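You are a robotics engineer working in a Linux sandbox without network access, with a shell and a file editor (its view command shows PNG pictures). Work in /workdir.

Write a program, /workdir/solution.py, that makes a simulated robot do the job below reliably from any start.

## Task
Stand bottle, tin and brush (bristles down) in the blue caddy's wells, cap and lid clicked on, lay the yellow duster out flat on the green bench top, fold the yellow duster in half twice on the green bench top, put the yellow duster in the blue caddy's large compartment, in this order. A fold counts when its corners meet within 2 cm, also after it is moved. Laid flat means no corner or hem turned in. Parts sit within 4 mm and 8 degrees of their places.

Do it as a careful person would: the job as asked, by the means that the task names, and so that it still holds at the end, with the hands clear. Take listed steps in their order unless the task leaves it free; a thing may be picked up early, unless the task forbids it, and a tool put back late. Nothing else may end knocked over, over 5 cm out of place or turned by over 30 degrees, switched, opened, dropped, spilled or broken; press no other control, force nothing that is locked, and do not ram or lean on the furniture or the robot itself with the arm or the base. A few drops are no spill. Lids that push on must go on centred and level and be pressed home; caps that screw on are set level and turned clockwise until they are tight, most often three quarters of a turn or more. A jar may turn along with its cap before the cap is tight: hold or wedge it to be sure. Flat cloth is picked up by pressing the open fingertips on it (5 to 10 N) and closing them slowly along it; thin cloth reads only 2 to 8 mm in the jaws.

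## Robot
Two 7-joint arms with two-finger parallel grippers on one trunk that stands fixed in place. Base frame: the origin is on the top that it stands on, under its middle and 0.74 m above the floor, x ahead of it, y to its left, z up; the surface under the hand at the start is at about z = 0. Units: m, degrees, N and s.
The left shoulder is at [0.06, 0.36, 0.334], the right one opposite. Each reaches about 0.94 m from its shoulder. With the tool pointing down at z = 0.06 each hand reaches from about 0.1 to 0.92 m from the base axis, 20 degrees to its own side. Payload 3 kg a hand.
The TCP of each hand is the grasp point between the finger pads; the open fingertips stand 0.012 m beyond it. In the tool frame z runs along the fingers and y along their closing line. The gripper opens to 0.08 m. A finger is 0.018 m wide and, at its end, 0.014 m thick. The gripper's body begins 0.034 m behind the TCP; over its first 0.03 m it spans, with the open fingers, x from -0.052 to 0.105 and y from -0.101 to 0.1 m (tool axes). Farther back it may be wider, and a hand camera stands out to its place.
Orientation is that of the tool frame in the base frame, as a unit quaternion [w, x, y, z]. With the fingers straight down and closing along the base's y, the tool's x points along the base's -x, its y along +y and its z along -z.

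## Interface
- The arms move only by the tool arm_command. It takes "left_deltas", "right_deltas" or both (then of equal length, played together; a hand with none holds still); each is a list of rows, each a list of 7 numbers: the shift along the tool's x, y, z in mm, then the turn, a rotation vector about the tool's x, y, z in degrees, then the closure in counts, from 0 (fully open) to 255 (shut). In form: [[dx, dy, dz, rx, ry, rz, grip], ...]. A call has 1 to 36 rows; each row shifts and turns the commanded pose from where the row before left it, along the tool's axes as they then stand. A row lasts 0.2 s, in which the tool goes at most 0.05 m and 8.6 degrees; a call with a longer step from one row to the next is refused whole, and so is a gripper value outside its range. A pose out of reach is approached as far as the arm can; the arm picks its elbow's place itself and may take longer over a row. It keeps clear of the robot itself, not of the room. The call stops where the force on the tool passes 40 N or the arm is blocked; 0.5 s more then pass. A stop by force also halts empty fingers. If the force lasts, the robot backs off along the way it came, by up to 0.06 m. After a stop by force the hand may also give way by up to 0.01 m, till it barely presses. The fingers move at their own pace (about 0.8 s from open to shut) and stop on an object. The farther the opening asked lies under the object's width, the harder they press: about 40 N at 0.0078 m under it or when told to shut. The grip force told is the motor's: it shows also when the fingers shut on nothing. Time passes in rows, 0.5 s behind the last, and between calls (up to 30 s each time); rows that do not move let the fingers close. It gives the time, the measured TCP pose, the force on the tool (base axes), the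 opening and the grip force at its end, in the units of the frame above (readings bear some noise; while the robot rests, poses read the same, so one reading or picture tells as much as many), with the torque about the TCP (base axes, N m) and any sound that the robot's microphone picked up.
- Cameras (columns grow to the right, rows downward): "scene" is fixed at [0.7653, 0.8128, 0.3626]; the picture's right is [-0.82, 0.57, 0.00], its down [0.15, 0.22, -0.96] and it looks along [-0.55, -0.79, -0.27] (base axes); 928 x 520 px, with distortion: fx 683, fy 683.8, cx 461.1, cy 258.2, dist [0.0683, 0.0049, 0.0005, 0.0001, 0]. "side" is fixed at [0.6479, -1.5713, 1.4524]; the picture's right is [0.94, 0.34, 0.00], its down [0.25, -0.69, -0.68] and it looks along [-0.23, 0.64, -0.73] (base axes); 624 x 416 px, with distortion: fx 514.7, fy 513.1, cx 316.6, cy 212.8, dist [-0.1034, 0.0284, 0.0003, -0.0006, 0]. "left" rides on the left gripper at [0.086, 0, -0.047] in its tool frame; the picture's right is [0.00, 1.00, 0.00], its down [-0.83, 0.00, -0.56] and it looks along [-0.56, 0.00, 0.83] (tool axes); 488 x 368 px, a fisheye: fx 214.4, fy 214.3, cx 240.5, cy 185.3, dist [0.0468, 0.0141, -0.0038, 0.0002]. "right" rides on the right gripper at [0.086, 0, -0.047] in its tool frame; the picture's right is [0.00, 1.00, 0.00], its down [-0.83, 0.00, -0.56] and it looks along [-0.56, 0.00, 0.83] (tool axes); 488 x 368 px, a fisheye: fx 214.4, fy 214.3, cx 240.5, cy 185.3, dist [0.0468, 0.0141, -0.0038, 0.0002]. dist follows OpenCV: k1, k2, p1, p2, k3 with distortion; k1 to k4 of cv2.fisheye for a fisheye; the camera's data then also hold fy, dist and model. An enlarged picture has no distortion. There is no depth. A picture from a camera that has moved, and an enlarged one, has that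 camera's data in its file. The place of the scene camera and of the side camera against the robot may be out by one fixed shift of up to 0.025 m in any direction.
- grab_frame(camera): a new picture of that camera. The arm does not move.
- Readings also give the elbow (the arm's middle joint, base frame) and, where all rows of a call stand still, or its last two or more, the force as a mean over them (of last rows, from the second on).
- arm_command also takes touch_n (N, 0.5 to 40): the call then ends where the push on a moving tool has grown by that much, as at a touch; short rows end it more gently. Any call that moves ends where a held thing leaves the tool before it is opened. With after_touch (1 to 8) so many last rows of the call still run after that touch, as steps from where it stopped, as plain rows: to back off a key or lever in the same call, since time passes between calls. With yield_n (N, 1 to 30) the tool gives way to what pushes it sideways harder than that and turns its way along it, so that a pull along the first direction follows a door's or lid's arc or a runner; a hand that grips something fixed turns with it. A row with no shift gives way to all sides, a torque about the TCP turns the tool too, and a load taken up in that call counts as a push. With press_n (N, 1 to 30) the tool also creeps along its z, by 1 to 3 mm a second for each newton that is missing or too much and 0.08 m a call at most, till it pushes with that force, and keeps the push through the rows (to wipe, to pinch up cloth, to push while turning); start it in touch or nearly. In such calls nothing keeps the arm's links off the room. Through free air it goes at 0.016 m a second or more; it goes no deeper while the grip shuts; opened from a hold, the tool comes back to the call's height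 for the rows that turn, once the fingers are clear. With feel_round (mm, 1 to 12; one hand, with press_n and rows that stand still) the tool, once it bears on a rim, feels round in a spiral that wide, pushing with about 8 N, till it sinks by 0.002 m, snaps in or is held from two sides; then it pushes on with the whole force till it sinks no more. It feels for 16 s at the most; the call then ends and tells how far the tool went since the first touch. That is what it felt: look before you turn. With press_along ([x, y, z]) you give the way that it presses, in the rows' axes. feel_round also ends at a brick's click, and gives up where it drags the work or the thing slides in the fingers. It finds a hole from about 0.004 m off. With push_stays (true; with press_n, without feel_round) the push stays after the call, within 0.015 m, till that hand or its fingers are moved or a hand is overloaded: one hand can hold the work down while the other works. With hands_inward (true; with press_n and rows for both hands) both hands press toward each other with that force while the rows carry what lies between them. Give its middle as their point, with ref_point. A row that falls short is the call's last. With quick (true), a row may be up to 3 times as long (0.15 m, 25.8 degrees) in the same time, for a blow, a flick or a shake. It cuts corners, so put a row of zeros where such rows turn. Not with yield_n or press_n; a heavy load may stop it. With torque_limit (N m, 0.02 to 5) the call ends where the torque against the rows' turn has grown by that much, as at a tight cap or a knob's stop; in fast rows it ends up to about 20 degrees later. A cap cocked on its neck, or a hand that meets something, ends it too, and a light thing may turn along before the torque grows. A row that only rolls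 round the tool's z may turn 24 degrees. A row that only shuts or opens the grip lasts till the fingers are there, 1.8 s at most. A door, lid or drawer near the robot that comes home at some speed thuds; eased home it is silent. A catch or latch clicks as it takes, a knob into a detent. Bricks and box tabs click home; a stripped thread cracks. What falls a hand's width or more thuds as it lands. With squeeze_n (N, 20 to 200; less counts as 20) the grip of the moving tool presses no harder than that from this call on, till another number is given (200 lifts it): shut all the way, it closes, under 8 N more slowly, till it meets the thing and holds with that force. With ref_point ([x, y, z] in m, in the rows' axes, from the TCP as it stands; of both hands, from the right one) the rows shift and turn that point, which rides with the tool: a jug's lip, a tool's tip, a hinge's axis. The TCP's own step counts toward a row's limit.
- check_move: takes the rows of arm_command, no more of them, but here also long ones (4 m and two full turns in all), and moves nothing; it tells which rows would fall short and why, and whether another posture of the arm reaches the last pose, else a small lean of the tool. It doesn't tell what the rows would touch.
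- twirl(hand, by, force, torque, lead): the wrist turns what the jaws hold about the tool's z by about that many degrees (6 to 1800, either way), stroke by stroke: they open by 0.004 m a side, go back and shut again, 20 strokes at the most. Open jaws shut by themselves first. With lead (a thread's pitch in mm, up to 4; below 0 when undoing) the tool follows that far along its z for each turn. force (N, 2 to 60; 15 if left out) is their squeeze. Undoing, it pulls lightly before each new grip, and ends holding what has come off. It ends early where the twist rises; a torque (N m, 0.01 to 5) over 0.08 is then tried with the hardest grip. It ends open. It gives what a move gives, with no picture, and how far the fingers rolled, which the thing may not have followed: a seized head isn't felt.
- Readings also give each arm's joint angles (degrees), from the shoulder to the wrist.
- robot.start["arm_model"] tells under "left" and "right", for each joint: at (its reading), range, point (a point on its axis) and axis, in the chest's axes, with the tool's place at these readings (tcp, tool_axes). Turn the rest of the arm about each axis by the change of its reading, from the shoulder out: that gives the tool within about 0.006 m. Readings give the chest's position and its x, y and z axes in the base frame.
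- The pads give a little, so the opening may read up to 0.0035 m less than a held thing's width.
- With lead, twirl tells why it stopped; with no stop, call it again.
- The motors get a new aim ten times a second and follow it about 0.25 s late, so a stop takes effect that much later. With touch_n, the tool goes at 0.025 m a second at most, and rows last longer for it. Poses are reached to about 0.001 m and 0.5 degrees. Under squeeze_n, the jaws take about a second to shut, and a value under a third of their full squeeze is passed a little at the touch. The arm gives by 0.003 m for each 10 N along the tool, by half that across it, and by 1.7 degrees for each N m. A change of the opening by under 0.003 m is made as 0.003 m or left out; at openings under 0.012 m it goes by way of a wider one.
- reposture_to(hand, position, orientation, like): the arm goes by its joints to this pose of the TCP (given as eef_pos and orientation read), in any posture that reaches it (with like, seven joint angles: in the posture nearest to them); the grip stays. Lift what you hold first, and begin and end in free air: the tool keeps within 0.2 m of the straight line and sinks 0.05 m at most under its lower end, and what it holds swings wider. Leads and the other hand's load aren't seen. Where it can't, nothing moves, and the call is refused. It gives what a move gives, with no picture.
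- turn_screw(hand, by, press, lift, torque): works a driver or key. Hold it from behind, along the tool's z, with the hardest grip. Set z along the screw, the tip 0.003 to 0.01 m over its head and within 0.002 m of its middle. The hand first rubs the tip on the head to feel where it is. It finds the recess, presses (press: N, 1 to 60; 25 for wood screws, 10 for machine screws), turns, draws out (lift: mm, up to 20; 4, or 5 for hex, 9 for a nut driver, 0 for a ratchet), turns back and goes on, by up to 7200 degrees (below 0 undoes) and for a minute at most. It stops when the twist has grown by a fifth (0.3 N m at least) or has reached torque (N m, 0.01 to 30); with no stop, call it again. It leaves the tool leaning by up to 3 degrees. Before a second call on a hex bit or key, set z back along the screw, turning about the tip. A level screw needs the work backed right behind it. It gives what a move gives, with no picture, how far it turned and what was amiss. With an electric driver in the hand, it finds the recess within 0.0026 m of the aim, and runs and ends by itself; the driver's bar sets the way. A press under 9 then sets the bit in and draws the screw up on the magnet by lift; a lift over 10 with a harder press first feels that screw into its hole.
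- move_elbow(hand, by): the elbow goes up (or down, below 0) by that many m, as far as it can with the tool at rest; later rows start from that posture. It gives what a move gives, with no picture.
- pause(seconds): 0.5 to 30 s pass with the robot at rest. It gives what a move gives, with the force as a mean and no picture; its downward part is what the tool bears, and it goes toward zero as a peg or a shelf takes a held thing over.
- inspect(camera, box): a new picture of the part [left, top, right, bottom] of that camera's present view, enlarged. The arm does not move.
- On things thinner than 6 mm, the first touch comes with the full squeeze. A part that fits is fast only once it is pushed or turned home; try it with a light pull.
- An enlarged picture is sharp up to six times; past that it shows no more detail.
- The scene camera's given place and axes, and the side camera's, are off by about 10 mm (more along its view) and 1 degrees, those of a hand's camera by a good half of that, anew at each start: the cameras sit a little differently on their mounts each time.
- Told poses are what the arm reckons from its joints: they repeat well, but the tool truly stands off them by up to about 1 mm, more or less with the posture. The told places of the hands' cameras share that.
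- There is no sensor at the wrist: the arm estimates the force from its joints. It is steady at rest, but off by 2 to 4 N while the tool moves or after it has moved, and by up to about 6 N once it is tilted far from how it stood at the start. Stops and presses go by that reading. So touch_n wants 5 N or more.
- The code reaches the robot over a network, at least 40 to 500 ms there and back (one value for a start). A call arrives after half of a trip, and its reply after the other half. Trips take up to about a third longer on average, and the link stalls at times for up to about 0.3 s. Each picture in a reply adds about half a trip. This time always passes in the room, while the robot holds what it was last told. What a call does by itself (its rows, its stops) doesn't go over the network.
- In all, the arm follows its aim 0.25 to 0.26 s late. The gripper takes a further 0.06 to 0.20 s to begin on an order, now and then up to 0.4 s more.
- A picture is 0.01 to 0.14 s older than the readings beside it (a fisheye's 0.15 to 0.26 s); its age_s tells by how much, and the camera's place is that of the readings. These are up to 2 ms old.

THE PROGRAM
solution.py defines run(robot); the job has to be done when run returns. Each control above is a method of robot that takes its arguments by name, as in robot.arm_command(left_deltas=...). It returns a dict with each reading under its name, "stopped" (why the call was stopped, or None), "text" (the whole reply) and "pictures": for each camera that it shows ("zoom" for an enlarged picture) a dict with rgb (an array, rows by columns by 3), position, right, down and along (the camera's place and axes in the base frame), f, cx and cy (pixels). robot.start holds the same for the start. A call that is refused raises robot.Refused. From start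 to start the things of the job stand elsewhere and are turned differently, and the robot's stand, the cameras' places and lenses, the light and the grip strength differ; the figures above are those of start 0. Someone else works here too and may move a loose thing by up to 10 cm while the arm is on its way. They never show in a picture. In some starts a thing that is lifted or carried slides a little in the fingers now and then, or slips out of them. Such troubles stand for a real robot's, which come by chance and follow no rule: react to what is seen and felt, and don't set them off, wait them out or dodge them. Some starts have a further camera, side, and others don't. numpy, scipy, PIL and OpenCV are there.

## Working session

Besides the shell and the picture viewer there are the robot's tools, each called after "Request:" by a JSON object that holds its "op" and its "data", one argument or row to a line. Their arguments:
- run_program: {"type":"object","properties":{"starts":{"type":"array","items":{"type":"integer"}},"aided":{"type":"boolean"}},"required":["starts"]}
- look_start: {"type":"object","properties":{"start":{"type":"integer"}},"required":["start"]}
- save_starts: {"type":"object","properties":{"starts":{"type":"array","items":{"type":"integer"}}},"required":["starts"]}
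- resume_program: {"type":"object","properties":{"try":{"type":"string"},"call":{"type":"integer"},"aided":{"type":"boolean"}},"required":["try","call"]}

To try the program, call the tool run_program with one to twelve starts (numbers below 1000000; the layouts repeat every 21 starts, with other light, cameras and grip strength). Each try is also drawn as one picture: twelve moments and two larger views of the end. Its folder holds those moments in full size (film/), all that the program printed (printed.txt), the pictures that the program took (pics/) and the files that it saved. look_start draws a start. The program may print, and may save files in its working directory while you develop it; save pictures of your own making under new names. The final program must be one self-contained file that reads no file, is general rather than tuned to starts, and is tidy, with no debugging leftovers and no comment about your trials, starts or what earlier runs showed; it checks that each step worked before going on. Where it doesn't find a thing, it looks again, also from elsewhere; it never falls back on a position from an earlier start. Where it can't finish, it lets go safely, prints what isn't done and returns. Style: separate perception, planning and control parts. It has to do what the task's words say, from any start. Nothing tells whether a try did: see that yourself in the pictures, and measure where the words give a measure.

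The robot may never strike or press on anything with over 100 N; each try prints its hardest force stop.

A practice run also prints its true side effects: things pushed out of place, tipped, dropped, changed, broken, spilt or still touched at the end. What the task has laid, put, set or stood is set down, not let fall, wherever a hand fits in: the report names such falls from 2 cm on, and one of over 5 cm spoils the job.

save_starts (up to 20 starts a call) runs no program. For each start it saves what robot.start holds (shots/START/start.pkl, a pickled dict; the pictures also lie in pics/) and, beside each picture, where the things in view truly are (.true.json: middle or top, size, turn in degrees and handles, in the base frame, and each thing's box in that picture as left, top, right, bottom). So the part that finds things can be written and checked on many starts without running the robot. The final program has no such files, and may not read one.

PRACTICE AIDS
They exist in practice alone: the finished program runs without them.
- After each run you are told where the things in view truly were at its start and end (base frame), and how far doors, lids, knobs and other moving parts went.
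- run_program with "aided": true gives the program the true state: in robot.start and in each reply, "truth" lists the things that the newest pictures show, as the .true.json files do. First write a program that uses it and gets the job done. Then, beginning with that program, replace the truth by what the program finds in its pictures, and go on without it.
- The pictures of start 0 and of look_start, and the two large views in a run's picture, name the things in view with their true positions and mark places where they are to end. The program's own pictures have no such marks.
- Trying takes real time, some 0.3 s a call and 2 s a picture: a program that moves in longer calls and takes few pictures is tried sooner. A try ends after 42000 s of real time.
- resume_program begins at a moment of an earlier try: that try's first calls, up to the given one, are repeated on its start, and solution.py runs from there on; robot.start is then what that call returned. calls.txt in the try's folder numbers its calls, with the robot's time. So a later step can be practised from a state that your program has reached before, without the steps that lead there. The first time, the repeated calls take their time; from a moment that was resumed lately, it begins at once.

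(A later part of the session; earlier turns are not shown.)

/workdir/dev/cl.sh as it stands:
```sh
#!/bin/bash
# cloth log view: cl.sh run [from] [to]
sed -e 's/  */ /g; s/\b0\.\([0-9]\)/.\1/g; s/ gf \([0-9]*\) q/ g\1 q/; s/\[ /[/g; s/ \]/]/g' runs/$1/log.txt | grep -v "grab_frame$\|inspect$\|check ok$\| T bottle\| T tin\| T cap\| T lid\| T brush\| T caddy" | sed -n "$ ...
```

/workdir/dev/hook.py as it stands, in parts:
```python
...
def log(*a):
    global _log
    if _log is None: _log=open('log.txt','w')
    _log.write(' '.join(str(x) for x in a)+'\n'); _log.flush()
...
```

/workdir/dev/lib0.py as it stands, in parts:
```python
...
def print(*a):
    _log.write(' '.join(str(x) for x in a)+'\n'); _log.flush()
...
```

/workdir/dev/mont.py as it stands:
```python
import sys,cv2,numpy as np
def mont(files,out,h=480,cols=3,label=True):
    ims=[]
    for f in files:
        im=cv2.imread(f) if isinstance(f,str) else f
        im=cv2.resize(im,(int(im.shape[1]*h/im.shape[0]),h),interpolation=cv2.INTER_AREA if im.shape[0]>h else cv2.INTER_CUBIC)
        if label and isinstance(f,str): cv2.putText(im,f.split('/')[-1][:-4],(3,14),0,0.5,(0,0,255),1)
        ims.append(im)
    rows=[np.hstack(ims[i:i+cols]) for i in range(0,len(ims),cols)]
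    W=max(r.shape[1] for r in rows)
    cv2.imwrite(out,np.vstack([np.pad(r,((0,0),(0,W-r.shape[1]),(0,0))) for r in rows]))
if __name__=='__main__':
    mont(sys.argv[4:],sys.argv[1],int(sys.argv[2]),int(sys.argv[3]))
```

```bash
cd /workdir; cat > dev/cs.sh <<'E'
#!/bin/bash
# cloth summary of runs
cd /workdir; for r in "$@"; do for d in runs/${r}*; do echo == $d; grep -E "^   C |REL|QUAD|STOP|REFUSED|STUCK|Traceback|Error|^>> (spread|slide|fold|stow)|^<< (fold|stow|take|lift).*False|reach" $d/log.txt | sed -e 's/\(>> [a-z_]*\).*/\1/; s/QUAD.*sides/QUAD/' | cut -c1-150; tail -3 $d/calls.txt | head -1 | cut -c1-60; done; done
E
bash dev/cs.sh 060
```

```text
== runs/060_start12
   C  [[322, 148, 1], [218, 187, 1], [221, 206, 13], [343, 308, 1]] open 0.25 top 0.068
   QUAD [190. 161. 110. 133.] dent 57 skew -9
>> spread
   C  [[465, 106, 1], [442, 385, 1], [158, 359, 2], [180, 99, 16]] open 0.91 top 0.022
   QUAD [284. 276. 284. 268.] dent 11 skew -5
>> slide
     * left hand out of reach, approached as far as the a : row 3 (row 3: the arm would meet the other arm; short by 0.017 m and 3.0 degrees)
   C  [[465, 106, 1], [442, 385, 1], [158, 359, 2], [180, 99, 16]] open 0.91 top 0.022
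   QUAD [285. 277. 286. 268.] dent 11 skew -9
>> spread
   C  [[462, 98, 7], [432, 336, 1], [151, 368, 1], [182, 85, 11]] open 0.93 top 0.017
   QUAD [282. 262. 294. 284.] dent 20 skew -26
>> slide
     * left hand out of reach, approached as far as the a : row 6 (row 6: the arm would meet the other arm; short by 0.038 m and 0.0 degrees)
   C  [[462, 98, 7], [432, 336, 1], [151, 368, 1], [182, 85, 11]] open 0.93 top 0.017
   QUAD [282. 263. 294. 284.] dent 19 skew -27
>> spread
   C  [[455, 81, 7], [445, 329, 1], [163, 373, 1], [185, 86, 13]] open 0.92 top 0.019
   QUAD [272. 263. 295. 287.] dent 20 skew -29
>> slide
     * left hand out of reach, approached as far as the a : row 6 (row 6: the arm would meet the other arm; short by 0.031 m and 0.0 degrees)
   C  [[455, 81, 7], [445, 329, 1], [163, 373, 1], [185, 86, 13]] open 0.92 top 0.019
   QUAD [273. 263. 297. 287.] dent 21 skew -29
>> spread
     * left hand out of reach, approached as far as the a : row 1 (row 1: the arm would meet the other arm; short by 0.008 m and 0.0 degrees)
     * left hand out of reach, approached as far as the a : row 3 (row 3: the arm would meet the other arm; short by 0.009 m and 0.0 degrees)
<< take  False
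   C  [[455, 81, 7], [445, 329, 1], [163, 373, 1], [185, 86, 13]] open 0.92 top 0.019
   QUAD [273. 263. 296. 286.] dent 20 skew -28
>> slide
     * left hand out of reach, approached as far as the a : row 6 (row 6: the arm would meet the other arm; short by 0.037 m and 0.0 degrees)
   C  [[455, 81, 7], [445, 329, 1], [163, 373, 1], [185, 86, 13]] open 0.92 top 0.019
   QUAD [273. 263. 295. 286.] dent 20 skew -28
>> spread
     STOP stopped in row 8 (right hand): the force on the tool passed its limit at 40 N (the readings are from
   C  [[469, 384, 4], [192, 336, 1], [180, 101, 1], [434, 105, 20]] open 0.92 top 0.02
   QUAD [277. 277. 292. 254.] dent 19 skew 33
>> spread
   C  [[152, 390, 5], [219, 129, 2], [441, 107, 1], [444, 372, 16]] open 0.91 top 0.018
   QUAD [251. 269. 294. 284.] dent 29 skew -29
>> spread
   C  [[177, 343, 1], [453, 342, 25], [456, 134, 2], [182, 98, 18]] open 0.83 top 0.025
   QUAD [275. 231. 291. 264.] dent 22 skew 9
>> spread
     STOP stopped in row 7 (left hand): the arm was blocked (arm near the other arm); the commanded pose is no
<< take  False
   C  [[177, 343, 1], [453, 342, 25], [456, 134, 2], [182, 98, 18]] open 0.83 top 0.025
   QUAD [275. 230. 292. 262.] dent 23 skew 10
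>> spread
     STOP stopped in row 7 (left hand): the arm was blocked (arm near the other arm); the commanded pose is no
<< take  False
   C  [[177, 343, 1], [453, 342, 25], [456, 134, 2], [182, 98, 18]] open 0.83 top 0.025
   QUAD [275. 230. 291. 263.] dent 23 skew 10
>> spread
     STOP stopped in row 7 (left hand): the arm was blocked (arm near the other arm); the commanded pose is no
<< take  False
   C  [[177, 343, 1], [453, 342, 25], [456, 134, 2], [182, 98, 18]] open 0.83 top 0.025
   QUAD [276. 230. 291. 263.] dent 22 skew 10
>> spread
   C  [[190, 58, 5], [467, 95, 1], [444, 359, 1], [151, 317, 1]] open 0.93 top 0.01
   QUAD [279. 275. 292. 275.] dent 5 skew 11
>> slide
     * left hand out of reach, approached as far as the a : row 5 (row 5: the arm would meet the other arm; short by 0.03 m and 0.0 degrees)
Traceback (most recent call last):
145 279.6 s grab_frame
== runs/060_start13
   C  [[322, 148, 1], [218, 187, 1], [221, 206, 13], [343, 308, 1]] open 0.25 top 0.068
   QUAD [191. 160. 114. 129.] dent 59 skew -11
>> spread
   C  [[454, 105, 15], [437, 385, 1], [142, 370, 1], [184, 83, 6]] open 0.96 top 0.017
   QUAD [282. 284. 291. 283.] dent 12 skew -22
>> slide
     * left hand out of reach, approached as far as the a : row 3 (row 3: the arm would meet the other arm; short by 0.014 m and 3.0 degrees)
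   C  [[454, 105, 15], [437, 385, 1], [142, 370, 1], [184, 83, 6]] open 0.96 top 0.017
   QUAD [280. 283. 291. 284.] dent 11 skew -20
>> spread
   C  [[449, 117, 1], [173, 110, 19], [165, 382, 3], [458, 356, 11]] open 0.87 top 0.022
   QUAD [263. 259. 294. 277.] dent 19 skew -1
>> spread
     * left hand out of reach, approached as far as the a : row 1 (row 1: the arm would meet the other arm; short by 0.008 m and 0.0 degrees)
     * left hand out of reach, approached as far as the a : row 2 (row 2: the arm would meet the other arm; short by 0.008 m and 0.0 degrees)
<< take  False
   C  [[449, 117, 1], [173, 110, 19], [165, 382, 3], [458, 356, 11]] open 0.87 top 0.022
   QUAD [263. 259. 293. 278.] dent 18 skew -1
>> spread
     * left hand out of reach, approached as far as the a : row 1 (row 1: the arm would meet the other arm; short by 0.008 m and 0.0 degrees)
     * left hand out of reach, approached as far as the a : row 2 (row 2: the arm would meet the other arm; short by 0.008 m and 0.0 degrees)
<< take  False
   C  [[449, 117, 1], [173, 110, 19], [165, 382, 3], [458, 356, 11]] open 0.87 top 0.022
   QUAD [263. 259. 294. 277.] dent 19 skew 0
>> spread
     * left hand out of reach, approached as far as the a : row 1 (row 1: the arm would meet the other arm; short by 0.008 m and 0.0 degrees)
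     * left hand out of reach, approached as far as the a : row 2 (row 2: the arm would meet the other arm; short by 0.008 m and 0.0 degrees)
<< take  False
   C  [[449, 117, 1], [173, 110, 19], [165, 382, 3], [458, 356, 11]] open 0.87 top 0.022
   QUAD [262. 259. 294. 278.] dent 19 skew 0
>> spread
     * left hand out of reach, approached as far as the a : row 1 (row 1: the arm would meet the other arm; short by 0.008 m and 0.0 degrees)
<< take  False
   C  [[449, 117, 1], [173, 110, 19], [165, 382, 3], [458, 356, 11]] open 0.87 top 0.022
   QUAD [264. 258. 294. 277.] dent 18 skew -2
>> spread
     * left hand out of reach, approached as far as the a : row 1 (row 1: the arm would meet the other arm; short by 0.008 m and 0.0 degrees)
<< take  False
   C  [[449, 117, 1], [173, 110, 19], [165, 382, 3], [458, 356, 11]] open 0.87 top 0.022
   QUAD [262. 260. 294. 278.] dent 19 skew -1
>> spread
     * left hand out of reach, approached as far as the a : row 1 (row 1: the arm would meet the other arm; short by 0.008 m and 0.0 degrees)
     * left hand out of reach, approached as far as the a : row 2 (row 2: the arm would meet the other arm; short by 0.008 m and 0.0 degrees)
<< take  False
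   C  [[449, 117, 1], [173, 110, 19], [165, 382, 3], [458, 356, 11]] open 0.87 top 0.022
   QUAD [262. 260. 293. 278.] dent 19 skew -1
>> spread
     * left hand out of reach, approached as far as the a : row 1 (row 1: the arm would meet the other arm; short by 0.008 m and 0.0 degrees)
     * left hand out of reach, approached as far as the a : row 2 (row 2: the arm would meet the other arm; short by 0.008 m and 0.0 degrees)
<< take  False
   C  [[449, 117, 1], [173, 110, 19], [165, 382, 3], [458, 356, 11]] open 0.87 top 0.022
   QUAD [263. 258. 294. 278.] dent 18 skew -1
>> spread
     * left hand out of reach, approached as far as the a : row 1 (row 1: the arm would meet the other arm; short by 0.008 m and 0.0 degrees)
     * left hand out of reach, approached as far as the a : row 2 (row 2: the arm would meet the other arm; short by 0.008 m and 0.0 degrees)
<< take  False
   C  [[449, 117, 1], [173, 110, 19], [165, 382, 3], [458, 356, 11]] open 0.87 top 0.022
   QUAD [264. 258. 294. 277.] dent 18 skew -1
>> spread
     * left hand out of reach, approached as far as the a : row 1 (row 1: the arm would meet the other arm; short by 0.008 m and 0.0 degrees)
     * left hand out of reach, approached as far as the a : row 2 (row 2: the arm would meet the other arm; short by 0.008 m and 0.0 degrees)
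<< take  False
   C  [[449, 117, 1], [173, 110, 19], [165, 382, 3], [458, 356, 11]] open 0.87 top 0.022
   QUAD [263. 260. 293. 278.] dent 19 skew -1
>> spread
     * left hand out of reach, approached as far as the a : row 1 (row 1: the arm would meet the other arm; short by 0.008 m and 0.0 degrees)
     * left hand out of reach, approached as far as the a : row 2 (row 2: the arm would meet the other arm; short by 0.008 m and 0.0 degrees)
<< take  False
   C  [[449, 117, 1], [173, 110, 19], [165, 382, 3], [458, 356, 11]] open 0.87 top 0.022
   QUAD [263. 259. 293. 278.] dent 19 skew 0
>> spread
     * left hand out of reach, approached as far as the a : row 1 (row 1: the arm would meet the other arm; short by 0.008 m and 0.0 degrees)
<< take  False
   C  [[449, 117, 1], [173, 110, 19], [165, 382, 3], [458, 356, 11]] open 0.87 top 0.022
   QUAD [264. 259. 292. 278.] dent 18 skew -1
>> spread
     * left hand out of reach, approached as far as the a : row 1 (row 1: the arm would meet the other arm; short by 0.008 m and 0.0 degrees)
     * left hand out of reach, approached as far as the a : row 3 (row 3: the arm would meet the other arm; short by 0.008 m and 0.0 degrees)
<< take  False
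   C  [[449, 117, 1], [173, 110, 19], [165, 382, 3], [458, 356, 11]] open 0.87 top 0.022
   QUAD [263. 259. 294. 279.] dent 19 skew -2
>> spread
     * left hand out of reach, approached as far as the a : row 1 (row 1: the arm would meet the other arm; short by 0.008 m and 0.0 degrees)
     * left hand out of reach, approached as far as the a : row 2 (row 2: the arm would meet the other arm; short by 0.008 m and 0.0 degrees)
<< take  False
Traceback (most recent call last):
145 239.8 s grab_frame
```

```bash
cd /workdir && bash dev/cl.sh 060_start12 | sed -e 's/ w[0-9]* / /' | grep -v "T duster" | cut -c1-200 | sed -n 1,110p
```

```text
 #1 t3.2 swing l [-.1251 .7497 .2923] [0. 5. .2] F [-1. -1. 0.] gap .0801 g0 q [44 -37 -70 134 -42 69 -47]
 #2 t5.4 r [.3887 .2641 .3458] [100. 20. .1] F [0. -1. 1.] gap .0801 g0 q [20 0 17 114 -6 85 -17]
 #4 t8.9 r [.6368 .1375 .1599] [1.1 -7.7 -.1] F [0. -1. 0.] gap .0801 g0 q [1 5 0 143 -12 26 56]
 #7 t12.5 r [.6368 .1382 .1593] [90.7 -7.9 .2] F [0. -2. -0.] gap .0801 g0 q [-9 5 9 144 11 26 -55]
 #10 t16.0 r [.637 .1383 .1602] [-179.2 -8.1 .1] F [0. -1. -0.] gap .0801 g0 q [-15 9 14 135 5 42 -140]
 #13 t20.9 swing l [.1003 .5397 .2199] [-35.1 -.1 -.1] F [-2. -1. 1.] gap .0801 g0 q [2 -16 5 155 2 41 -75]
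 #14 t23.6 l [.0991 .5397 .2197] [-35. 0. -0.] F [-1. -1. 1.] gap .0801 g0 q [2 -16 5 155 2 41 -75]
 #14 t23.6 r [.2746 .3088 .3256] [132.2 20. -.1] F [0. -1. 1.] gap .0801 g0 q [10 8 43 110 -16 82 -28]
 C [[322, 148, 1], [218, 187, 1], [221, 206, 13], [343, 308, 1]] open .25 top .068
 QUAD [[.153, .236], [.321, .148], [.341, .308], [.235, .34]] sides [190. 161. 110. 133.] dent 57 skew -9
>> spread (.)
>> take (., {right:(.3261, .1621, .0174, 70.3721, 10, .0000, .0600), left:(.3236, .3028, .0167, -121.2467, -5, .0000, .0500)})
 #18 t27.9 l [.3243 .3037 .0602] [-120.8 -5. -.1] F [-1. -1. -0.] gap .0501 g0 q [25 28 17 127 -8 29 -118]
 #18 t27.9 r [.3267 .1621 .0599] [70.5 10.4 .1] F [0. -1. -0.] gap .06 g0 q [-1 15 36 153 -16 26 25]
 = duster_is_gone [] False
 #20 t29.9 l [.3235 .3033 .0167] [-121.4 -5. -.1] F [-1. -0. -1.] gap .0501 g0 q [27 34 15 126 -11 24 -117]
 #20 t29.9 r [.3261 .1625 .0168] [70.5 9.7 0.] F [-0. -1. 0.] gap .06 g0 q [7 23 26 150 -27 20 33]
 #21 t34.6 l [.3239 .303 .014] [-121.4 -4.8 .2] F [-1. 0. 5.] gap .0132 g0 q [27 34 15 125 -11 24 -116]
 #21 t34.6 r [.3268 .1623 .0153] [70.4 9.3 -.3] F [0. -1. 5.] gap .0153 g0 q [7 23 26 151 -27 19 33]
 #22 t36.2 l [.3242 .3027 .0142] [-121.4 -4.7 -0.] F [-2. 0. 6.] gap .0045 g5 q [27 34 15 125 -11 24 -116]
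 #22 t36.2 r [.326 .1623 .0155] [70.4 9.4 -.2] F [0. 0. 3.] gap .0021 g5 q [7 23 26 151 -27 19 33]
<< take True
 #23 t41.4 l [.1943 .4114 .3286] [-.4 5.5 .2] F [-1. -0. 1.] gap .0024 g28 q [7 -20 21 138 6 66 -21]
 #23 t41.4 r [.4429 .4112 .3273] [179.8 -15. -.1] F [-2. -1. 0.] gap .0021 g4 q [0 22 33 94 3 72 -105]
 #24 t45.9 l [.196 .1201 .0162] [.2 4.9 .2] F [2. 2. 3.] gap .0024 g28 q [40 28 23 141 -27 20 42]
 #24 t45.9 r [.4446 .1184 .0183] [-179.9 -14.6 -.1] F [-1. -1. -0.] gap .0021 g4 q [-16 22 30 155 7 14 -129]
 #25 t48.4 l [.1991 .1201 .0606] [.1 4.9 .1] F [-0. 1. 0.] gap .0345 g0 q [34 21 30 143 -20 25 37]
 #25 t48.4 r [.4556 .1189 .0614] [-179.8 -14.6 -.3] F [-0. -1. 0.] gap .0342 g0 q [-22 13 37 156 13 22 -133]
<< spread True
 #26 t51.0 l [.0986 .5395 .2197] [-34.7 -.2 0.] F [-2. 0. 1.] gap .0798 g0 q [5 -16 2 155 1 41 -73]
 #26 t51.0 r [.2138 .2962 .3272] [134.9 20. -.2] F [0. -1. 1.] gap .0795 g0 q [-47 -27 95 111 13 82 -48]
 C [[465, 106, 1], [442, 385, 1], [158, 359, 2], [180, 99, 16]] open .91 top .022
 QUAD [[.179, .092], [.463, .109], [.44, .384], [.156, .36]] sides [284. 276. 284. 268.] dent 11 skew -5
>> slide (., {right:((.4164, .3575, .0179, 78.1487, 15, 0, .0000), [0. .035]), left:((.1834, .3376, .0179, 5.8572, 15, 0, .0000), [0. .035])})
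 #29 t55.8 l [.122 .3994 .1657] [-7.7 10.1 -.1] F [-1. -1. 0.] gap .0 g22 q [16 -12 14 159 -2 42 -22]
 #29 t55.8 r [.3581 .3051 .1869] [92.5 16.1 -.2] F [0. -1. 0.] gap .0 g22 q [-103 -19 140 119 10 62 -17]
 * left hand out of reach, approached as far as the a : row 3 (row 3: the arm would meet the other arm; short by .017 m and 3.0 degrees)
<< slide None
 #30 t57.9 l [.0997 .5405 .2201] [-34.7 .2 .1] F [0. -2. 1.] gap .0798 g0 q [11 -16 -4 154 -2 42 -71]
 #30 t57.9 r [.2669 .2829 .3262] [132.8 19.9 .2] F [0. -1. 0.] gap .0801 g0 q [-88 -1 140 116 -11 79 -32]
 C [[465, 106, 1], [442, 385, 1], [158, 359, 2], [180, 99, 16]] open .91 top .022
 QUAD [[.178, .094], [.462, .108], [.439, .384], [.154, .361]] sides [285. 277. 286. 268.] dent 11 skew -9
>> spread (.)
>> take (., {right:(.4219, .1177, .0179, 182.8466, -15, .0000, .0500), left:(.2173, .1075, .0167, 2.8466, 5, .0000, .0500)})
 #34 t62.1 l [.2174 .1069 .0608] [2.6 5. .2] F [-1. 0. 1.] gap .0498 g0 q [38 23 27 139 -19 26 39]
 #34 t62.1 r [.4221 .1164 .0602] [-176.9 -15.1 -0.] F [1. -1. -0.] gap .0501 g0 q [-58 29 64 157 -37 25 -97]
 = duster_is_gone [] False
 #36 t64.1 l [.2172 .1076 .0169] [3.1 5. -.4] F [-1. -0. 2.] gap .0498 g0 q [43 30 21 137 -24 22 43]
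 #36 t64.1 r [.4226 .1182 .0175] [-177. -14.8 -.2] F [-1. -1. 0.] gap .0501 g0 q [-42 33 47 154 -45 19 -91]
 #37 t68.7 l [.2176 .1079 .0141] [2.8 4.5 -.1] F [-0. 1. 7.] gap .0048 g0 q [43 30 21 137 -25 21 43]
 #37 t68.7 r [.4219 .1182 .0154] [-177. -14.7 .1] F [-1. -4. 10.] gap .0132 g1 q [-42 33 46 154 -46 18 -91]
 #38 t70.3 l [.2172 .1078 .0142] [3.2 4.7 -.2] F [-1. -0. 5.] gap .0033 g4 q [43 30 21 137 -25 21 43]
 #38 t70.3 r [.4216 .1185 .0155] [-177. -14.5 -.3] F [-0. -3. 8.] gap .0063 g4 q [-41 33 46 154 -46 19 -91]
<< take True
 #39 t74.1 l [.2159 .4105 .3291] [-.3 4.9 -.1] F [-1. -1. 0.] gap .0033 g4 q [15 -16 15 135 3 65 -17]
 #39 t74.1 r [.4247 .4086 .3297] [179.7 -15.4 .3] F [-0. -1. 1.] gap .0024 g28 q [-26 36 69 96 -18 72 -89]
 #40 t78.5 l [.214 .1186 .0163] [.3 5.1 -.1] F [1. 0. -0.] gap .0033 g5 q [44 28 19 138 -21 21 37]
 #40 t78.5 r [.4231 .1198 .0182] [-179.9 -15. -.1] F [-2. 1. 6.] gap .0024 g28 q [-41 32 46 154 -43 17 -90]
 #41 t81.4 l [.218 .1193 .0612] [.3 5. -.1] F [-2. -1. 0.] gap .0342 g0 q [40 21 24 140 -16 26 33]
 #41 t81.4 r [.4343 .1189 .0597] [179.9 -14.9 -.3] F [1. -1. -0.] gap .0345 g0 q [-56 28 62 156 -34 24 -97]
<< spread True
 #42 t84.1 l [.102 .5404 .2194] [-35.2 .4 .3] F [-1. -0. -0.] gap .0798 g0 q [11 -16 -4 154 -2 42 -71]
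 #42 t84.1 r [.2654 .28 .3267] [133.2 20. .3] F [1. -1. 0.] gap .0801 g0 q [-82 -1 135 117 -11 79 -32]
 C [[462, 98, 7], [432, 336, 1], [151, 368, 1], [182, 85, 11]] open .93 top .017
 QUAD [[.179, .082], [.462, .097], [.445, .358], [.152, .364]] sides [282. 262. 294. 284.] dent 20 skew -26
>> slide (., {right:((.4211, .3325, .0179, 77.1486, 15, 0, .0000), [0. .035]), left:((.1782, .3413, .0179, 6.4715, 15, 0, .0000), [0. .035])})
 #45 t87.3 l [.1585 .3392 .0935] [6.4 15. -.1] F [-2. 1. 1.] gap .0 g15 q [18 7 20 151 -4 38 3]
 #45 t87.3 r [.4207 .3332 .0596] [77.2 15.1 -.3] F [-1. 0. 0.] gap .0 g22 q [-114 -40 145 111 28 54 -19]
 * left hand out of reach, approached as far as the a : row 6 (row 6: the arm would meet the other arm; short by .038 m and .0 degrees)
<< slide None
 #46 t89.6 l [.0993 .5402 .219] [-34.9 -.3 .2] F [-1. -0. 0.] gap .0795 g0 q [10 -16 -3 155 -1 41 -72]
 #46 t89.6 r [.2611 .2804 .3256] [134. 20. .1] F [1. -0. 1.] gap .0798 g0 q [-81 -1 134 117 -11 79 -32]
 C [[462, 98, 7], [432, 336, 1], [151, 368, 1], [182, 85, 11]] open .93 top .017
 QUAD [[.18, .082], [.462, .097], [.445, .359], [.152, .365]] sides [282. 263. 294. 284.] dent 19 skew -27
>> spread (.)
 #49 check left hand would fall short: row 5 (row 5: the arm would meet the other arm; short by .018 m and .0 degrees; another posture of t
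>> take (., {right:(.4212, .1066, .0179, 183.0732, -15, .0000, .0500), left:(.2198, .0957, .0167, 3.0732, 5, .0000, .0500)})
 #51 t94.2 l [.2193 .0957 .059] [2.9 5.1 -.1] F [-1. -0. 2.] gap .0495 g0 q [38 24 29 137 -21 28 41]
 #51 t94.2 r [.4204 .1057 .0598] [-177. -15. .2] F [1. -0. -0.] gap .0498 g0 q [-60 29 65 159 -40 24 -96]
 = duster_is_gone [] False
 #53 t96.2 l [.2204 .096 .0159] [3.4 4.8 -0.] F [-1. 0. -0.] gap .0495 g0 q [42 31 23 135 -26 23 45]
 #53 t96.2 r [.4214 .1073 .0175] [-177.2 -15.2 -.3] F [-1. -0. -0.] gap .0498 g0 q [-45 33 48 155 -48 19 -91]
 #54 t100.5 l [.2205 .0958 .014] [3.3 4.3 -.2] F [-1. 1. 9.] gap .015 g0 q [43 31 22 135 -27 22 46]
 #54 t100.5 r [.4208 .1076 .0157] [-177. -14.9 .1] F [-1. 1. 8.] gap .0132 g2 q [-44 33 46 155 -48 18 -90]
 #55 t102.1 l [.2204 .0965 .0142] [3.4 4.5 -.4] F [-1. 2. 6.] gap .0027 g28 q [43 31 22 135 -26 22 46]
 #55 t102.1 r [.4206 .1071 .0159] [-176.8 -15.1 .2] F [-0. -0. 1.] gap .0024 g28 q [-44 34 47 155 -48 19 -90]
<< take True
 #56 t105.9 l [.2183 .4122 .3265] [-.1 5.3 .5] F [-1. -1. 0.] gap .0027 g28 q [12 -15 17 134 4 65 -18]
 #56 t105.9 r [.4202 .412 .3258] [179.8 -14.9 -.5] F [-1. -1. 0.] gap .0024 g28 q [-24 36 68 95 -20 73 -88]
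 #57 t110.4 l [.2165 .1199 .0155] [0. 5.1 -.1] F [-0. 0. -0.] gap .0027 g28 q [43 29 20 138 -23 21 38]
 #57 t110.4 r [.4196 .1201 .0162] [179.9 -15.2 .1] F [-1. 0. 2.] gap .0024 g28 q [-41 33 45 154 -44 17 -89]
 #58 t116.9 l [.2198 .1196 .0598] [0. 5.1 -0.] F [-0. -1. 2.] gap .0339 g0 q [39 22 25 139 -18 26 34]
 #58 t116.9 r [.431 .1201 .0598] [179.9 -15.2 .1] F [-0. -1. 0.] gap .0345 g0 q [-57 29 62 156 -35 24 -96]
<< spread True
 #59 t119.6 l [.1013 .5398 .2211] [-35. -0. -.2] F [-1. 0. 1.] gap .0801 g0 q [10 -16 -2 154 -1 41 -72]
 #59 t119.6 r [.2604 .2811 .325] [133.9 20.2 .2] F [-1. -0. 2.] gap .0798 g0 q [-83 -1 136 116 -11 79 -32]
 C [[455, 81, 7], [445, 329, 1], [163, 373, 1], [185, 86, 13]] open .92 top .019
 QUAD [[.182, .083], [.455, .081], [.458, .344], [.164, .369]] sides [272. 263. 295. 287.] dent 20 skew -29
>> slide (., {right:((.4329, .3203, .0179, 75.6618, 15, 0, .0000), [0. .035]), left:((.1891, .3445, .0179, 6.7524, 15, 0, .0000), [0. .035])})
 #62 t122.9 l [.1729 .3422 .0864] [6.6 14.9 -.1] F [0. 0. 1.] gap .0 g20 q [16 10 21 148 -6 38 5]
 #62 t122.9 r [.4336 .3196 .0598] [75.6 15.1 -.1] F [1. -1. -0.] gap .0 g22 q [-114 -39 143 113 29 54 -19]
 * left hand out of reach, approached as far as the a : row 6 (row 6: the arm would meet the other arm; short by .031 m and .0 degrees)
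<< slide None
 #63 t125.1 l [.0991 .5402 .2195] [-35. .2 -0.] F [-0. -0. -0.] gap .0795 g0 q [7 -16 0 155 0 41 -73]
 #63 t125.1 r [.265 .2792 .326] [133.2 20.2 .2] F [1. -1. 0.] gap .0798 g0 q [-86 -1 139 117 -11 80 -32]
 C [[455, 81, 7], [445, 329, 1], [163, 373, 1], [185, 86, 13]] open .92 top .019
 QUAD [[.182, .083], [.455, .081], [.459, .344], [.164, .37]] sides [273. 263. 297. 287.] dent 21 skew -29
>> spread (.)
>> take (., {right:(.4185, .3354, .0160, 175.0103, 0, .0000, .0500), left:(.2025, .3543, .0167, -4.9897, 5, .0000, .0500)})
 #67 t129.1 l [.2025 .3541 .0618] [-4.7 5.2 .2] F [-1. -0. 1.] gap .0495 g0 q [16 15 18 148 -16 23 -1]
```

```bash
cd /workdir && python3 dev/mont.py my/m1.png 260 6 $(ls runs/060_start12/pics/*zoom.png | tail -n +4 | head -18)
```

```text
(no output)
```

View /workdir/my/m1.png

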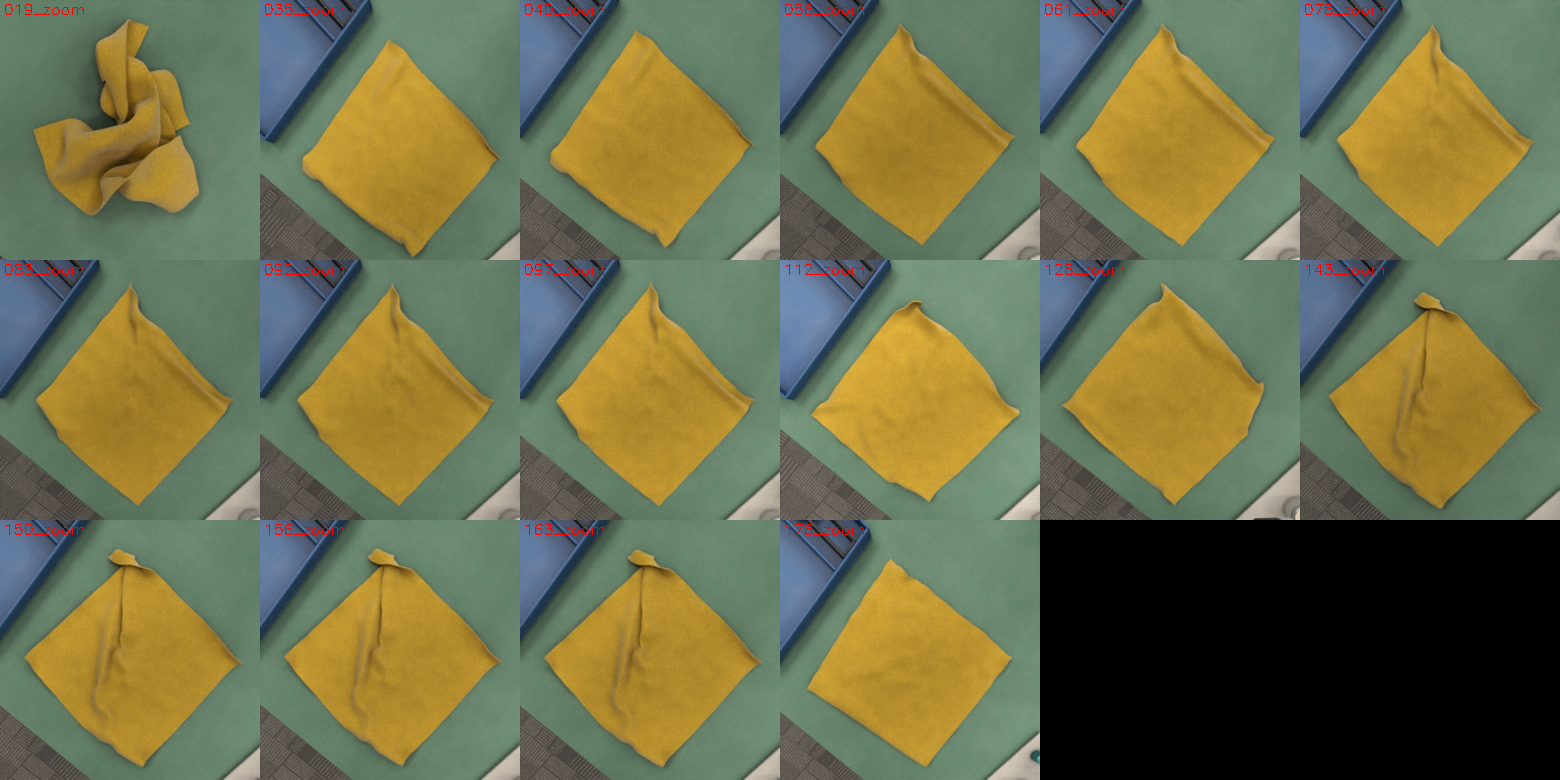

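```bash
cd /workdir && for r in 057_start10 057_start11 060_start13; do echo == $r; bash dev/cl.sh $r | sed -e 's/ w[0-9]* / /' | grep -E "^ #[0-9]+ t[0-9.]+ (swing )?r " | sed -e 's/ F .* q/ q/' | head -42 | paste - - | cut -c1-200; done; python3 - <<'E'
import pickle,numpy as np
s=pickle.load(open('/workdir/shots/0/start.pkl','rb'))
print(s['arm_model']['right']); print(s['arm_model']['left'])
E
```

```text
== 057_start10
 #2 t4.8 r [.389 .2638 .3462] [100.2 20. .1] q [26 0 11 114 -6 85 -17]	 #4 t7.7 r [.6437 .138 .1594] [.2 -7.9 -.1] q [7 6 -6 142 -11 27 55]
 #7 t10.2 r [.6443 .1397 .1604] [90.4 -8.1 0.] q [-5 6 5 142 12 27 -56]	 #10 t12.7 r [.6439 .1386 .1594] [-179.9 -8.2 -.4] q [-11 9 10 134 5 43 -140]
 #14 t18.9 r [.2745 .3065 .3257] [132.4 20. .1] q [14 6 40 111 -15 81 -29]	 #18 t22.3 r [.3287 .1656 .059] [107. 10. .2] q [7 14 30 152 -26 27 -1]
 #20 t23.7 r [.3282 .1649 .0175] [107. 10. -.3] q [12 22 23 149 -35 23 6]	 #21 t26.4 r [.3274 .1638 .0133] [106.9 9.8 0.] q [13 23 22 149 -37 22 7]
 #22 t27.7 r [.3278 .1636 .0133] [107.1 10. -0.] q [13 23 22 149 -37 22 7]	 #23 t32.9 r [.444 .1033 .3275] [179.6 -.2 .2] q [19 -36 1 153 1 62 -115]
 #24 t37.2 r [.4444 .3948 .017] [180. .3 .1] q [27 42 4 108 -6 30 -100]	 #25 t39.0 r [.4442 .3948 .0622] [180. .3 .1] q [26 36 5 110 -6 34 -100]
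 #26 t41.4 r [.2147 .2966 .3273] [134.8 20.1 -.4] q [48 5 10 111 -11 82 -28]	 #30 t44.3 r [.4209 .1474 .0584] [-178.6 -14.9 .2] q [40 13 -13 152 41 26 -148]
 #32 t45.7 r [.4206 .1461 .018] [-178.6 -14.9 .2] q [39 21 -10 149 52 23 -158]	 #33 t54.6 r [.4189 .1461 .0151] [-178.7 -15.2 .1] q [38 21 -10 149 52 23 -158]
 #34 t55.9 r [.419 .1463 .0151] [-178.7 -14.9 -0.] q [39 21 -10 149 52 23 -157]	 #35 t59.5 r [.4262 .42 .328] [179.9 -15.4 .1] q [44 20 -17 92 21 74 -114]
 #36 t63.9 r [.4268 .1287 .0181] [180. -14.8 -.3] q [34 19 -7 152 50 21 -157]	 #37 t65.7 r [.4378 .1287 .0611] [180. -14.8 -.3] q [36 11 -13 154 38 26 -148]
 #38 t68.5 r [.2734 .3183 .3266] [132.6 19.8 -.2] q [44 7 8 108 -12 81 -32]	 #42 t75.9 r [.446 .3695 .0607] [-179.7 .4 0.] q [27 33 4 115 -5 31 -101]
 #43 t78.8 r [.4441 .4048 .0407] [179.8 -.3 0.] q [28 40 4 107 -4 34 -101]	 #44 t81.0 r [.2816 .3015 .3255] [131.8 19.8 .1] q [47 4 4 113 -12 80 -32]
 #47 t83.3 r [.448 .2762 .06] [179.8 .1 -.2] q [25 24 2 134 -3 22 -105]	 #49 t84.8 r [.4483 .2796 .0163] [-179.8 0. -.1] q [25 31 2 132 -4 18 -104]
 #50 t87.2 r [.4486 .28 .0133] [-179.8 .2 .1] q [25 31 2 132 -4 17 -104]	 #51 t88.5 r [.4487 .2798 .0134] [-179.8 .3 .1] q [25 31 2 132 -4 17 -104]
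 #52 t91.9 r [.4451 .1388 .1733] [180. .4 -25.] q [21 0 4 142 -10 62 -103]	 #53 t95.5 r [.4434 .3299 .0269] [-179.9 .1 -25.2] q [27 42 5 101 -10 61 -97]
 #54 t97.3 r [.4436 .3493 .0676] [-179.9 .1 -25.2] q [27 40 5 98 -10 67 -97]	 #55 t99.8 r [.2829 .3297 .3266] [131.4 19.8 .1] q [42 9 9 106 -13 82 -32]
 #58 t103.2 r [.4524 .214 .0597] [90.5 5.3 -2.8] q [30 19 -5 141 6 26 -25]	 #60 t104.5 r [.4521 .2145 .0182] [90.6 4.9 -2.7] q [29 26 -3 140 7 20 -26]
 #61 t107.4 r [.4385 .215 .014] [90.2 4.9 -2.9] q [30 26 -2 140 7 19 -25]	 #62 t108.8 r [.4339 .2145 .0143] [90.2 4.9 -2.6] q [31 26 -3 141 7 19 -24]
 #63 t110.3 r [.4071 .2132 .0568] [90.2 4.8 -2.2] q [34 18 -3 145 5 23 -19]	 #65 t112.9 r [.265 .2121 .095] [89.6 5.1 -1.] q [46 9 3 148 2 27 3]
 #67 t114.6 r [.1969 .2122 .0249] [88.5 5. .1] q [54 23 4 144 -1 18 15]	 #68 t120.2 r [.1728 .2118 .0607] [88.5 4.6 .1] q [57 17 4 145 0 23 17]
 #69 t122.7 r [.2737 .3157 .3253] [132.5 20.1 -.4] q [50 7 1 109 -12 81 -32]	 #72 t125.2 r [.1315 .2568 .1255] [132.5 19.9 .3] q [60 19 6 124 -11 56 -13]
== 057_start11
 #2 t5.2 r [.388 .263 .3464] [99.7 20.2 .1] q [23 0 14 114 -6 85 -16]	 #4 t8.2 r [.6458 .1377 .1587] [.1 -8. -.1] q [4 6 -4 142 -12 26 56]
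 #7 t11.0 r [.6447 .1366 .1601] [90.3 -8. -.1] q [-7 6 7 142 12 27 -56]	 #10 t13.6 r [.6447 .1356 .1604] [180. -7.8 -0.] q [-14 9 12 135 5 42 -140]
 #14 t20.2 r [.2771 .3067 .3274] [132.1 20. .1] q [11 7 42 111 -16 82 -29]	 #18 t23.9 r [.3282 .1642 .0598] [107.1 10. -.4] q [5 14 32 152 -25 27 -2]
 #20 t25.4 r [.3295 .1656 .0171] [107.2 10.3 .1] q [11 23 23 149 -37 23 7]	 #21 t28.8 r [.3294 .1639 .0138] [107. 9.8 0.] q [12 23 22 149 -38 22 8]
 #22 t30.2 r [.3306 .1639 .0136] [107. 9.8 0.] q [12 23 22 149 -38 22 8]	 #23 t35.5 r [.444 .1063 .3297] [179.8 0. -.1] q [18 -36 2 153 1 63 -116]
 #24 t39.8 r [.4444 .3951 .0165] [-179.8 .1 -.2] q [26 42 5 108 -7 31 -99]	 #25 t46.0 r [.4442 .394 .0614] [-179.8 .1 -.1] q [25 36 6 110 -7 34 -99]
 #26 t48.5 r [.2142 .2959 .3268] [135. 20.1 .1] q [47 5 11 111 -12 82 -28]	 #30 t51.7 r [.4275 .1553 .0589] [-176.6 -15. .1] q [36 13 -11 150 38 27 -148]
 #32 t53.2 r [.4278 .1567 .0187] [-176.6 -15. .1] q [36 21 -9 147 47 24 -156]	 #33 t61.1 r [.4264 .1571 .0153] [-176.5 -14.9 .3] q [35 22 -8 147 48 23 -156]
 #34 t62.5 r [.4268 .1563 .0156] [-176.4 -14.9 -.2] q [36 22 -8 147 46 24 -156]	 #35 t66.3 r [.4287 .4198 .3292] [179.9 -15.2 0.] q [39 20 -12 92 19 74 -113]
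 #36 t70.6 r [.426 .1301 .0165] [179.9 -15.1 .1] q [31 20 -5 151 50 21 -157]	 #37 t72.6 r [.4371 .1296 .0595] [179.9 -15.2 0.] q [33 11 -10 154 39 26 -149]
 #38 t75.4 r [.2744 .3202 .3255] [132.1 20.2 .2] q [42 8 10 108 -13 82 -31]	 #43 t82.6 r [.4391 .3538 .0605] [178.8 .3 -0.] q [26 31 5 119 -6 30 -99]
 #45 t84.3 r [.4385 .3538 .0163] [178.8 -.3 .1] q [25 37 5 118 -7 25 -98]	 #46 t88.2 r [.4388 .3543 .0138] [178.5 -.1 .2] q [25 38 5 117 -7 25 -98]
 #47 t89.6 r [.4388 .354 .0139] [178.6 0. .3] q [26 38 5 117 -7 25 -98]	 #48 t93.5 r [.4282 .1052 .3284] [179.6 -.3 0.] q [18 -37 4 154 3 63 -115]
 #49 t97.8 r [.4255 .3943 .0162] [-179.9 -.3 0.] q [26 42 6 109 -8 30 -97]	 #50 t104.0 r [.425 .395 .0616] [-179.9 -.3 0.] q [26 36 8 111 -8 34 -97]
 #51 t106.1 r [.2848 .288 .3258] [131.2 20.2 .2] q [44 2 7 115 -12 80 -31]	 #54 t109.2 r [.4279 .1498 .0601] [-180. -15. .1] q [41 13 -16 152 41 27 -148]
 #55 t110.9 r [.4282 .1502 .0162] [-179.9 -14.9 -.1] q [38 22 -10 148 51 23 -156]	 #56 t113.8 r [.2687 .3166 .3267] [133. 19.7 .2] q [49 6 3 109 -12 81 -32]
 #60 t117.2 r [.4134 .1379 .0598] [177.9 -14.9 -.1] q [42 11 -15 154 44 25 -146]	 #62 t118.8 r [.4119 .1392 .0182] [178. -14.9 -.2] q [41 20 -12 151 56 23 -157]
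 #63 t121.8 r [.4115 .1406 .0153] [178.3 -15. .2] q [41 21 -11 150 57 22 -158]	 #64 t123.2 r [.4117 .139 .0152] [178. -14.9 .2] q [41 21 -11 150 57 22 -158]
 #65 t126.9 r [.4268 .4217 .3267] [-179.8 -15.4 -.1] q [45 21 -19 92 22 75 -115]	 #66 t131.2 r [.4285 .1293 .0178] [-179.8 -14.7 -.1] q [34 20 -8 151 51 22 -158]
 #67 t133.1 r [.4405 .1293 .0614] [-179.8 -14.8 -.3] q [36 11 -14 154 38 27 -149]	 #68 t135.7 r [.2703 .3173 .3272] [132.9 20.1 .1] q [44 7 8 109 -13 81 -32]
 #71 t138.3 r [.4413 .3697 .0587] [180. -.4 .2] q [28 33 3 116 -2 31 -102]	 #72 t141.4 r [.4422 .4045 .0402] [180. .1 -.2] q [29 40 3 107 -4 34 -100]
== 060_start13
 #2 t5.4 r [.389 .2637 .3466] [100. 19.8 -.1] q [13 0 23 114 -6 85 -17]	 #4 t9.2 r [.6347 .1359 .1605] [.9 -8.2 -.1] q [-5 4 6 144 -14 26 58]
 #7 t13.3 r [.6352 .1372 .1599] [90.8 -7.8 -.1] q [-14 5 15 144 10 26 -54]	 #10 t17.3 r [.6354 .1372 .1601] [-178.9 -8. .1] q [-20 8 19 136 4 42 -140]
 #14 t25.5 r [.2729 .3065 .3262] [132.5 20.3 0.] q [1 9 54 110 -18 82 -27]	 #18 t30.5 r [.3266 .1636 .0593] [107.1 10.1 -.1] q [-3 16 39 152 -31 29 2]
 #20 t33.0 r [.3281 .1624 .0171] [107.1 9.7 .1] q [4 24 29 149 -43 24 11]	 #21 t37.4 r [.3272 .1614 .0136] [107.2 9.5 0.] q [4 25 28 149 -44 24 12]
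 #22 t39.2 r [.3285 .1618 .0135] [106.8 9.7 -.1] q [4 25 28 149 -44 24 12]	 #23 t44.9 r [.4422 .4094 .3283] [-179.9 -15. -.1] q [-4 22 38 94 1 71 -104]
 #24 t49.5 r [.4422 .1203 .017] [179.9 -15.1 .1] q [-19 23 32 155 3 13 -126]	 #25 t51.8 r [.4542 .1203 .0602] [179.9 -15. .1] q [-28 14 42 156 9 21 -130]
 #26 t54.7 r [.2109 .2935 .3257] [135.1 20. .1] q [-45 -34 91 111 20 84 -53]	 #29 t60.4 r [.3528 .3031 .1867] [93.1 16.4 -.4] q [-93 -22 130 119 15 64 -20]
 #30 t62.7 r [.2518 .2818 .3259] [134.5 20. .1] q [-78 -2 132 116 -10 79 -32]	 #35 t67.9 r [.4441 .1061 .0598] [159.2 15.2 .1] q [-100 -15 126 163 -20 10 -68]
 #37 t70.4 r [.4426 .1072 .0175] [158.6 15.2 .1] q [-113 -24 142 160 -14 2 -70]	 #38 t75.4 r [.4441 .1069 .014] [158.6 14.9 0.] q [-115 -24 143 160 -14 2 -70]
 #39 t77.2 r [.4436 .1057 .0139] [158.6 14.6 -.1] q [-116 -24 144 160 -14 2 -70]	 #40 t81.8 r [.4405 .4107 .3281] [179.9 -14.6 0.] q [-26 39 70 93 -22 74 -89]
 #41 t86.5 r [.4424 .1197 .0177] [-179.7 -15. 0.] q [-47 36 48 152 -48 21 -90]	 #42 t88.7 r [.4545 .1189 .0605] [-179.7 -15. -.2] q [-60 32 63 154 -39 28 -96]
 #43 t91.6 r [.2529 .2818 .327] [134.6 19.8 .1] q [-78 -1 133 116 -11 79 -32]	 #47 t96.5 r [.4171 .3485 .0597] [176. 0. -.1] q [-121 -34 155 120 26 31 -116]
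 #49 t98.4 r [.4172 .3495 .0458] [176.1 0. -0.] q [-122 -36 156 120 28 30 -117]	 #50 t100.0 r [.4177 .3485 .0601] [176.1 0. -.1] q [-121 -34 155 120 27 32 -116]
 #51 t102.5 r [.2559 .2886 .3266] [134.4 19.8 0.] q [-61 -5 113 115 -7 79 -35]	 #55 t107.5 r [.4182 .3475 .0601] [175.8 -.1 -.2] q [-121 -33 155 120 26 32 -116]
 #57 t109.4 r [.4178 .348 .0457] [175.8 -.2 -.1] q [-122 -35 156 120 28 30 -117]	 #58 t111.2 r [.4178 .348 .0604] [175.8 -.1 -0.] q [-121 -34 155 120 27 32 -116]
 #59 t113.6 r [.2547 .2882 .3259] [134.6 20.1 -0.] q [-59 -6 111 115 -7 79 -36]	 #63 t118.8 r [.419 .3473 .0601] [175.5 .1 0.] q [-120 -34 154 120 28 32 -117]
 #65 t120.9 r [.4183 .3488 .0457] [175.6 .1 0.] q [-122 -35 156 120 27 30 -116]	 #66 t122.5 r [.4186 .348 .06] [175.9 .1 0.] q [-121 -34 155 120 26 32 -116]
 #67 t125.0 r [.2557 .2882 .3264] [134.5 20. 0.] q [-59 -6 111 115 -7 79 -36]	 #71 t130.2 r [.418 .348 .06] [175.5 0. -.1] q [-121 -34 155 120 27 32 -116]
 #73 t132.3 r [.4182 .3479 .0456] [175.5 0. -.1] q [-123 -35 157 120 26 30 -116]	 #74 t134.2 r [.4182 .3476 .0911] [176. 0. -.1] q [-120 -29 153 121 23 34 -114]
 #75 t137.5 r [.2559 .2883 .3261] [134.2 19.8 -.1] q [-68 -4 121 115 -8 79 -34]	 #79 t143.0 r [.4173 .349 .0606] [175.8 .2 .2] q [-121 -33 156 120 26 31 -116]
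 #81 t144.9 r [.4174 .3484 .0457] [176. .1 0.] q [-122 -35 157 120 27 30 -116]	 #82 t146.9 r [.4169 .3476 .0902] [176. .1 0.] q [-119 -30 152 121 24 34 -114]
{'at': [-23.3, -6.3, 52.03, 126.34, 5.8, 57.66, 25.39], 'range': [[-164.0, 164.0], [-99.0, 99.0], [-164.0, 164.0], [6.0, 174.0], [-164.0, 164.0], [-33.0, 179.0], [-209.0, 119.0]], 'point': [[0.06, -0.36, 0.0], [0.06, -0.36, 0.0], [0.0281, -0.3463, 0.3141], [0.1002, -0.3065, 0.3197], [0.4293, -0.1407, 0.1838], [0.4293, -0.1407, 0.1838], [0.5089, -0.103, 0.0768]], 'axis': [[0.0, 0.0, 1.0], [0.3955, 0.9185, 0.0], [-0.1008, 0.0434, 0.994], [-0.4764, 0.875, -0.0865], [0.7633, 0.3627, -0.5346], [-0.4299, 0.9029, -0.0012], [0.001, -0.0008, -1.0]], 'slides': [False, False, False, False, False, False, False], 'tcp': [0.509, -0.1031, -0.0232], 'tool_axes': [[-1.0, -0.0011, -0.001], [-0.0011, 1.0, -0.0008], [0.001, -0.0008, -1.0]]}
{'at': [4.39, -28.52, 4.72, 144.99, 2.51, 63.49, 7.35], 'range': [[-164.0, 164.0], [-99.0, 99.0], [-164.0, 164.0], [6.0, 174.0], [-164.0, 164.0], [-33.0, 179.0], [-209.0, 119.0]], 'point': [[0.06, 0.36, 0.0], [0.06, 0.36, 0.0], [-0.0904, 0.3715, 0.2777], [-0.0189, 0.3592, 0.3169], [0.3578, 0.3066, 0.2192], [0.3578, 0.3066, 0.2192], [0.4451, 0.2953, 0.1122]], 'axis': [[0.0, 0.0, -1.0], [0.0765, 0.9971, 0.0], [0.4761, -0.0365, -0.8787], [0.1483, 0.9882, 0.0393], [-0.8872, 0.1154, 0.4466], [0.129, 0.9916, 0.0], [0.0003, -0.0001, 1.0]], 'slides': [False, False, False, False, False, False, False], 'tcp': [0.445, 0.2953, 0.0122], 'tool_axes': [[-1.0, 0.0011, 0.0003], [0.0011, 1.0, 0.0001], [-0.0003, 0.0001, -1.0]]}
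```

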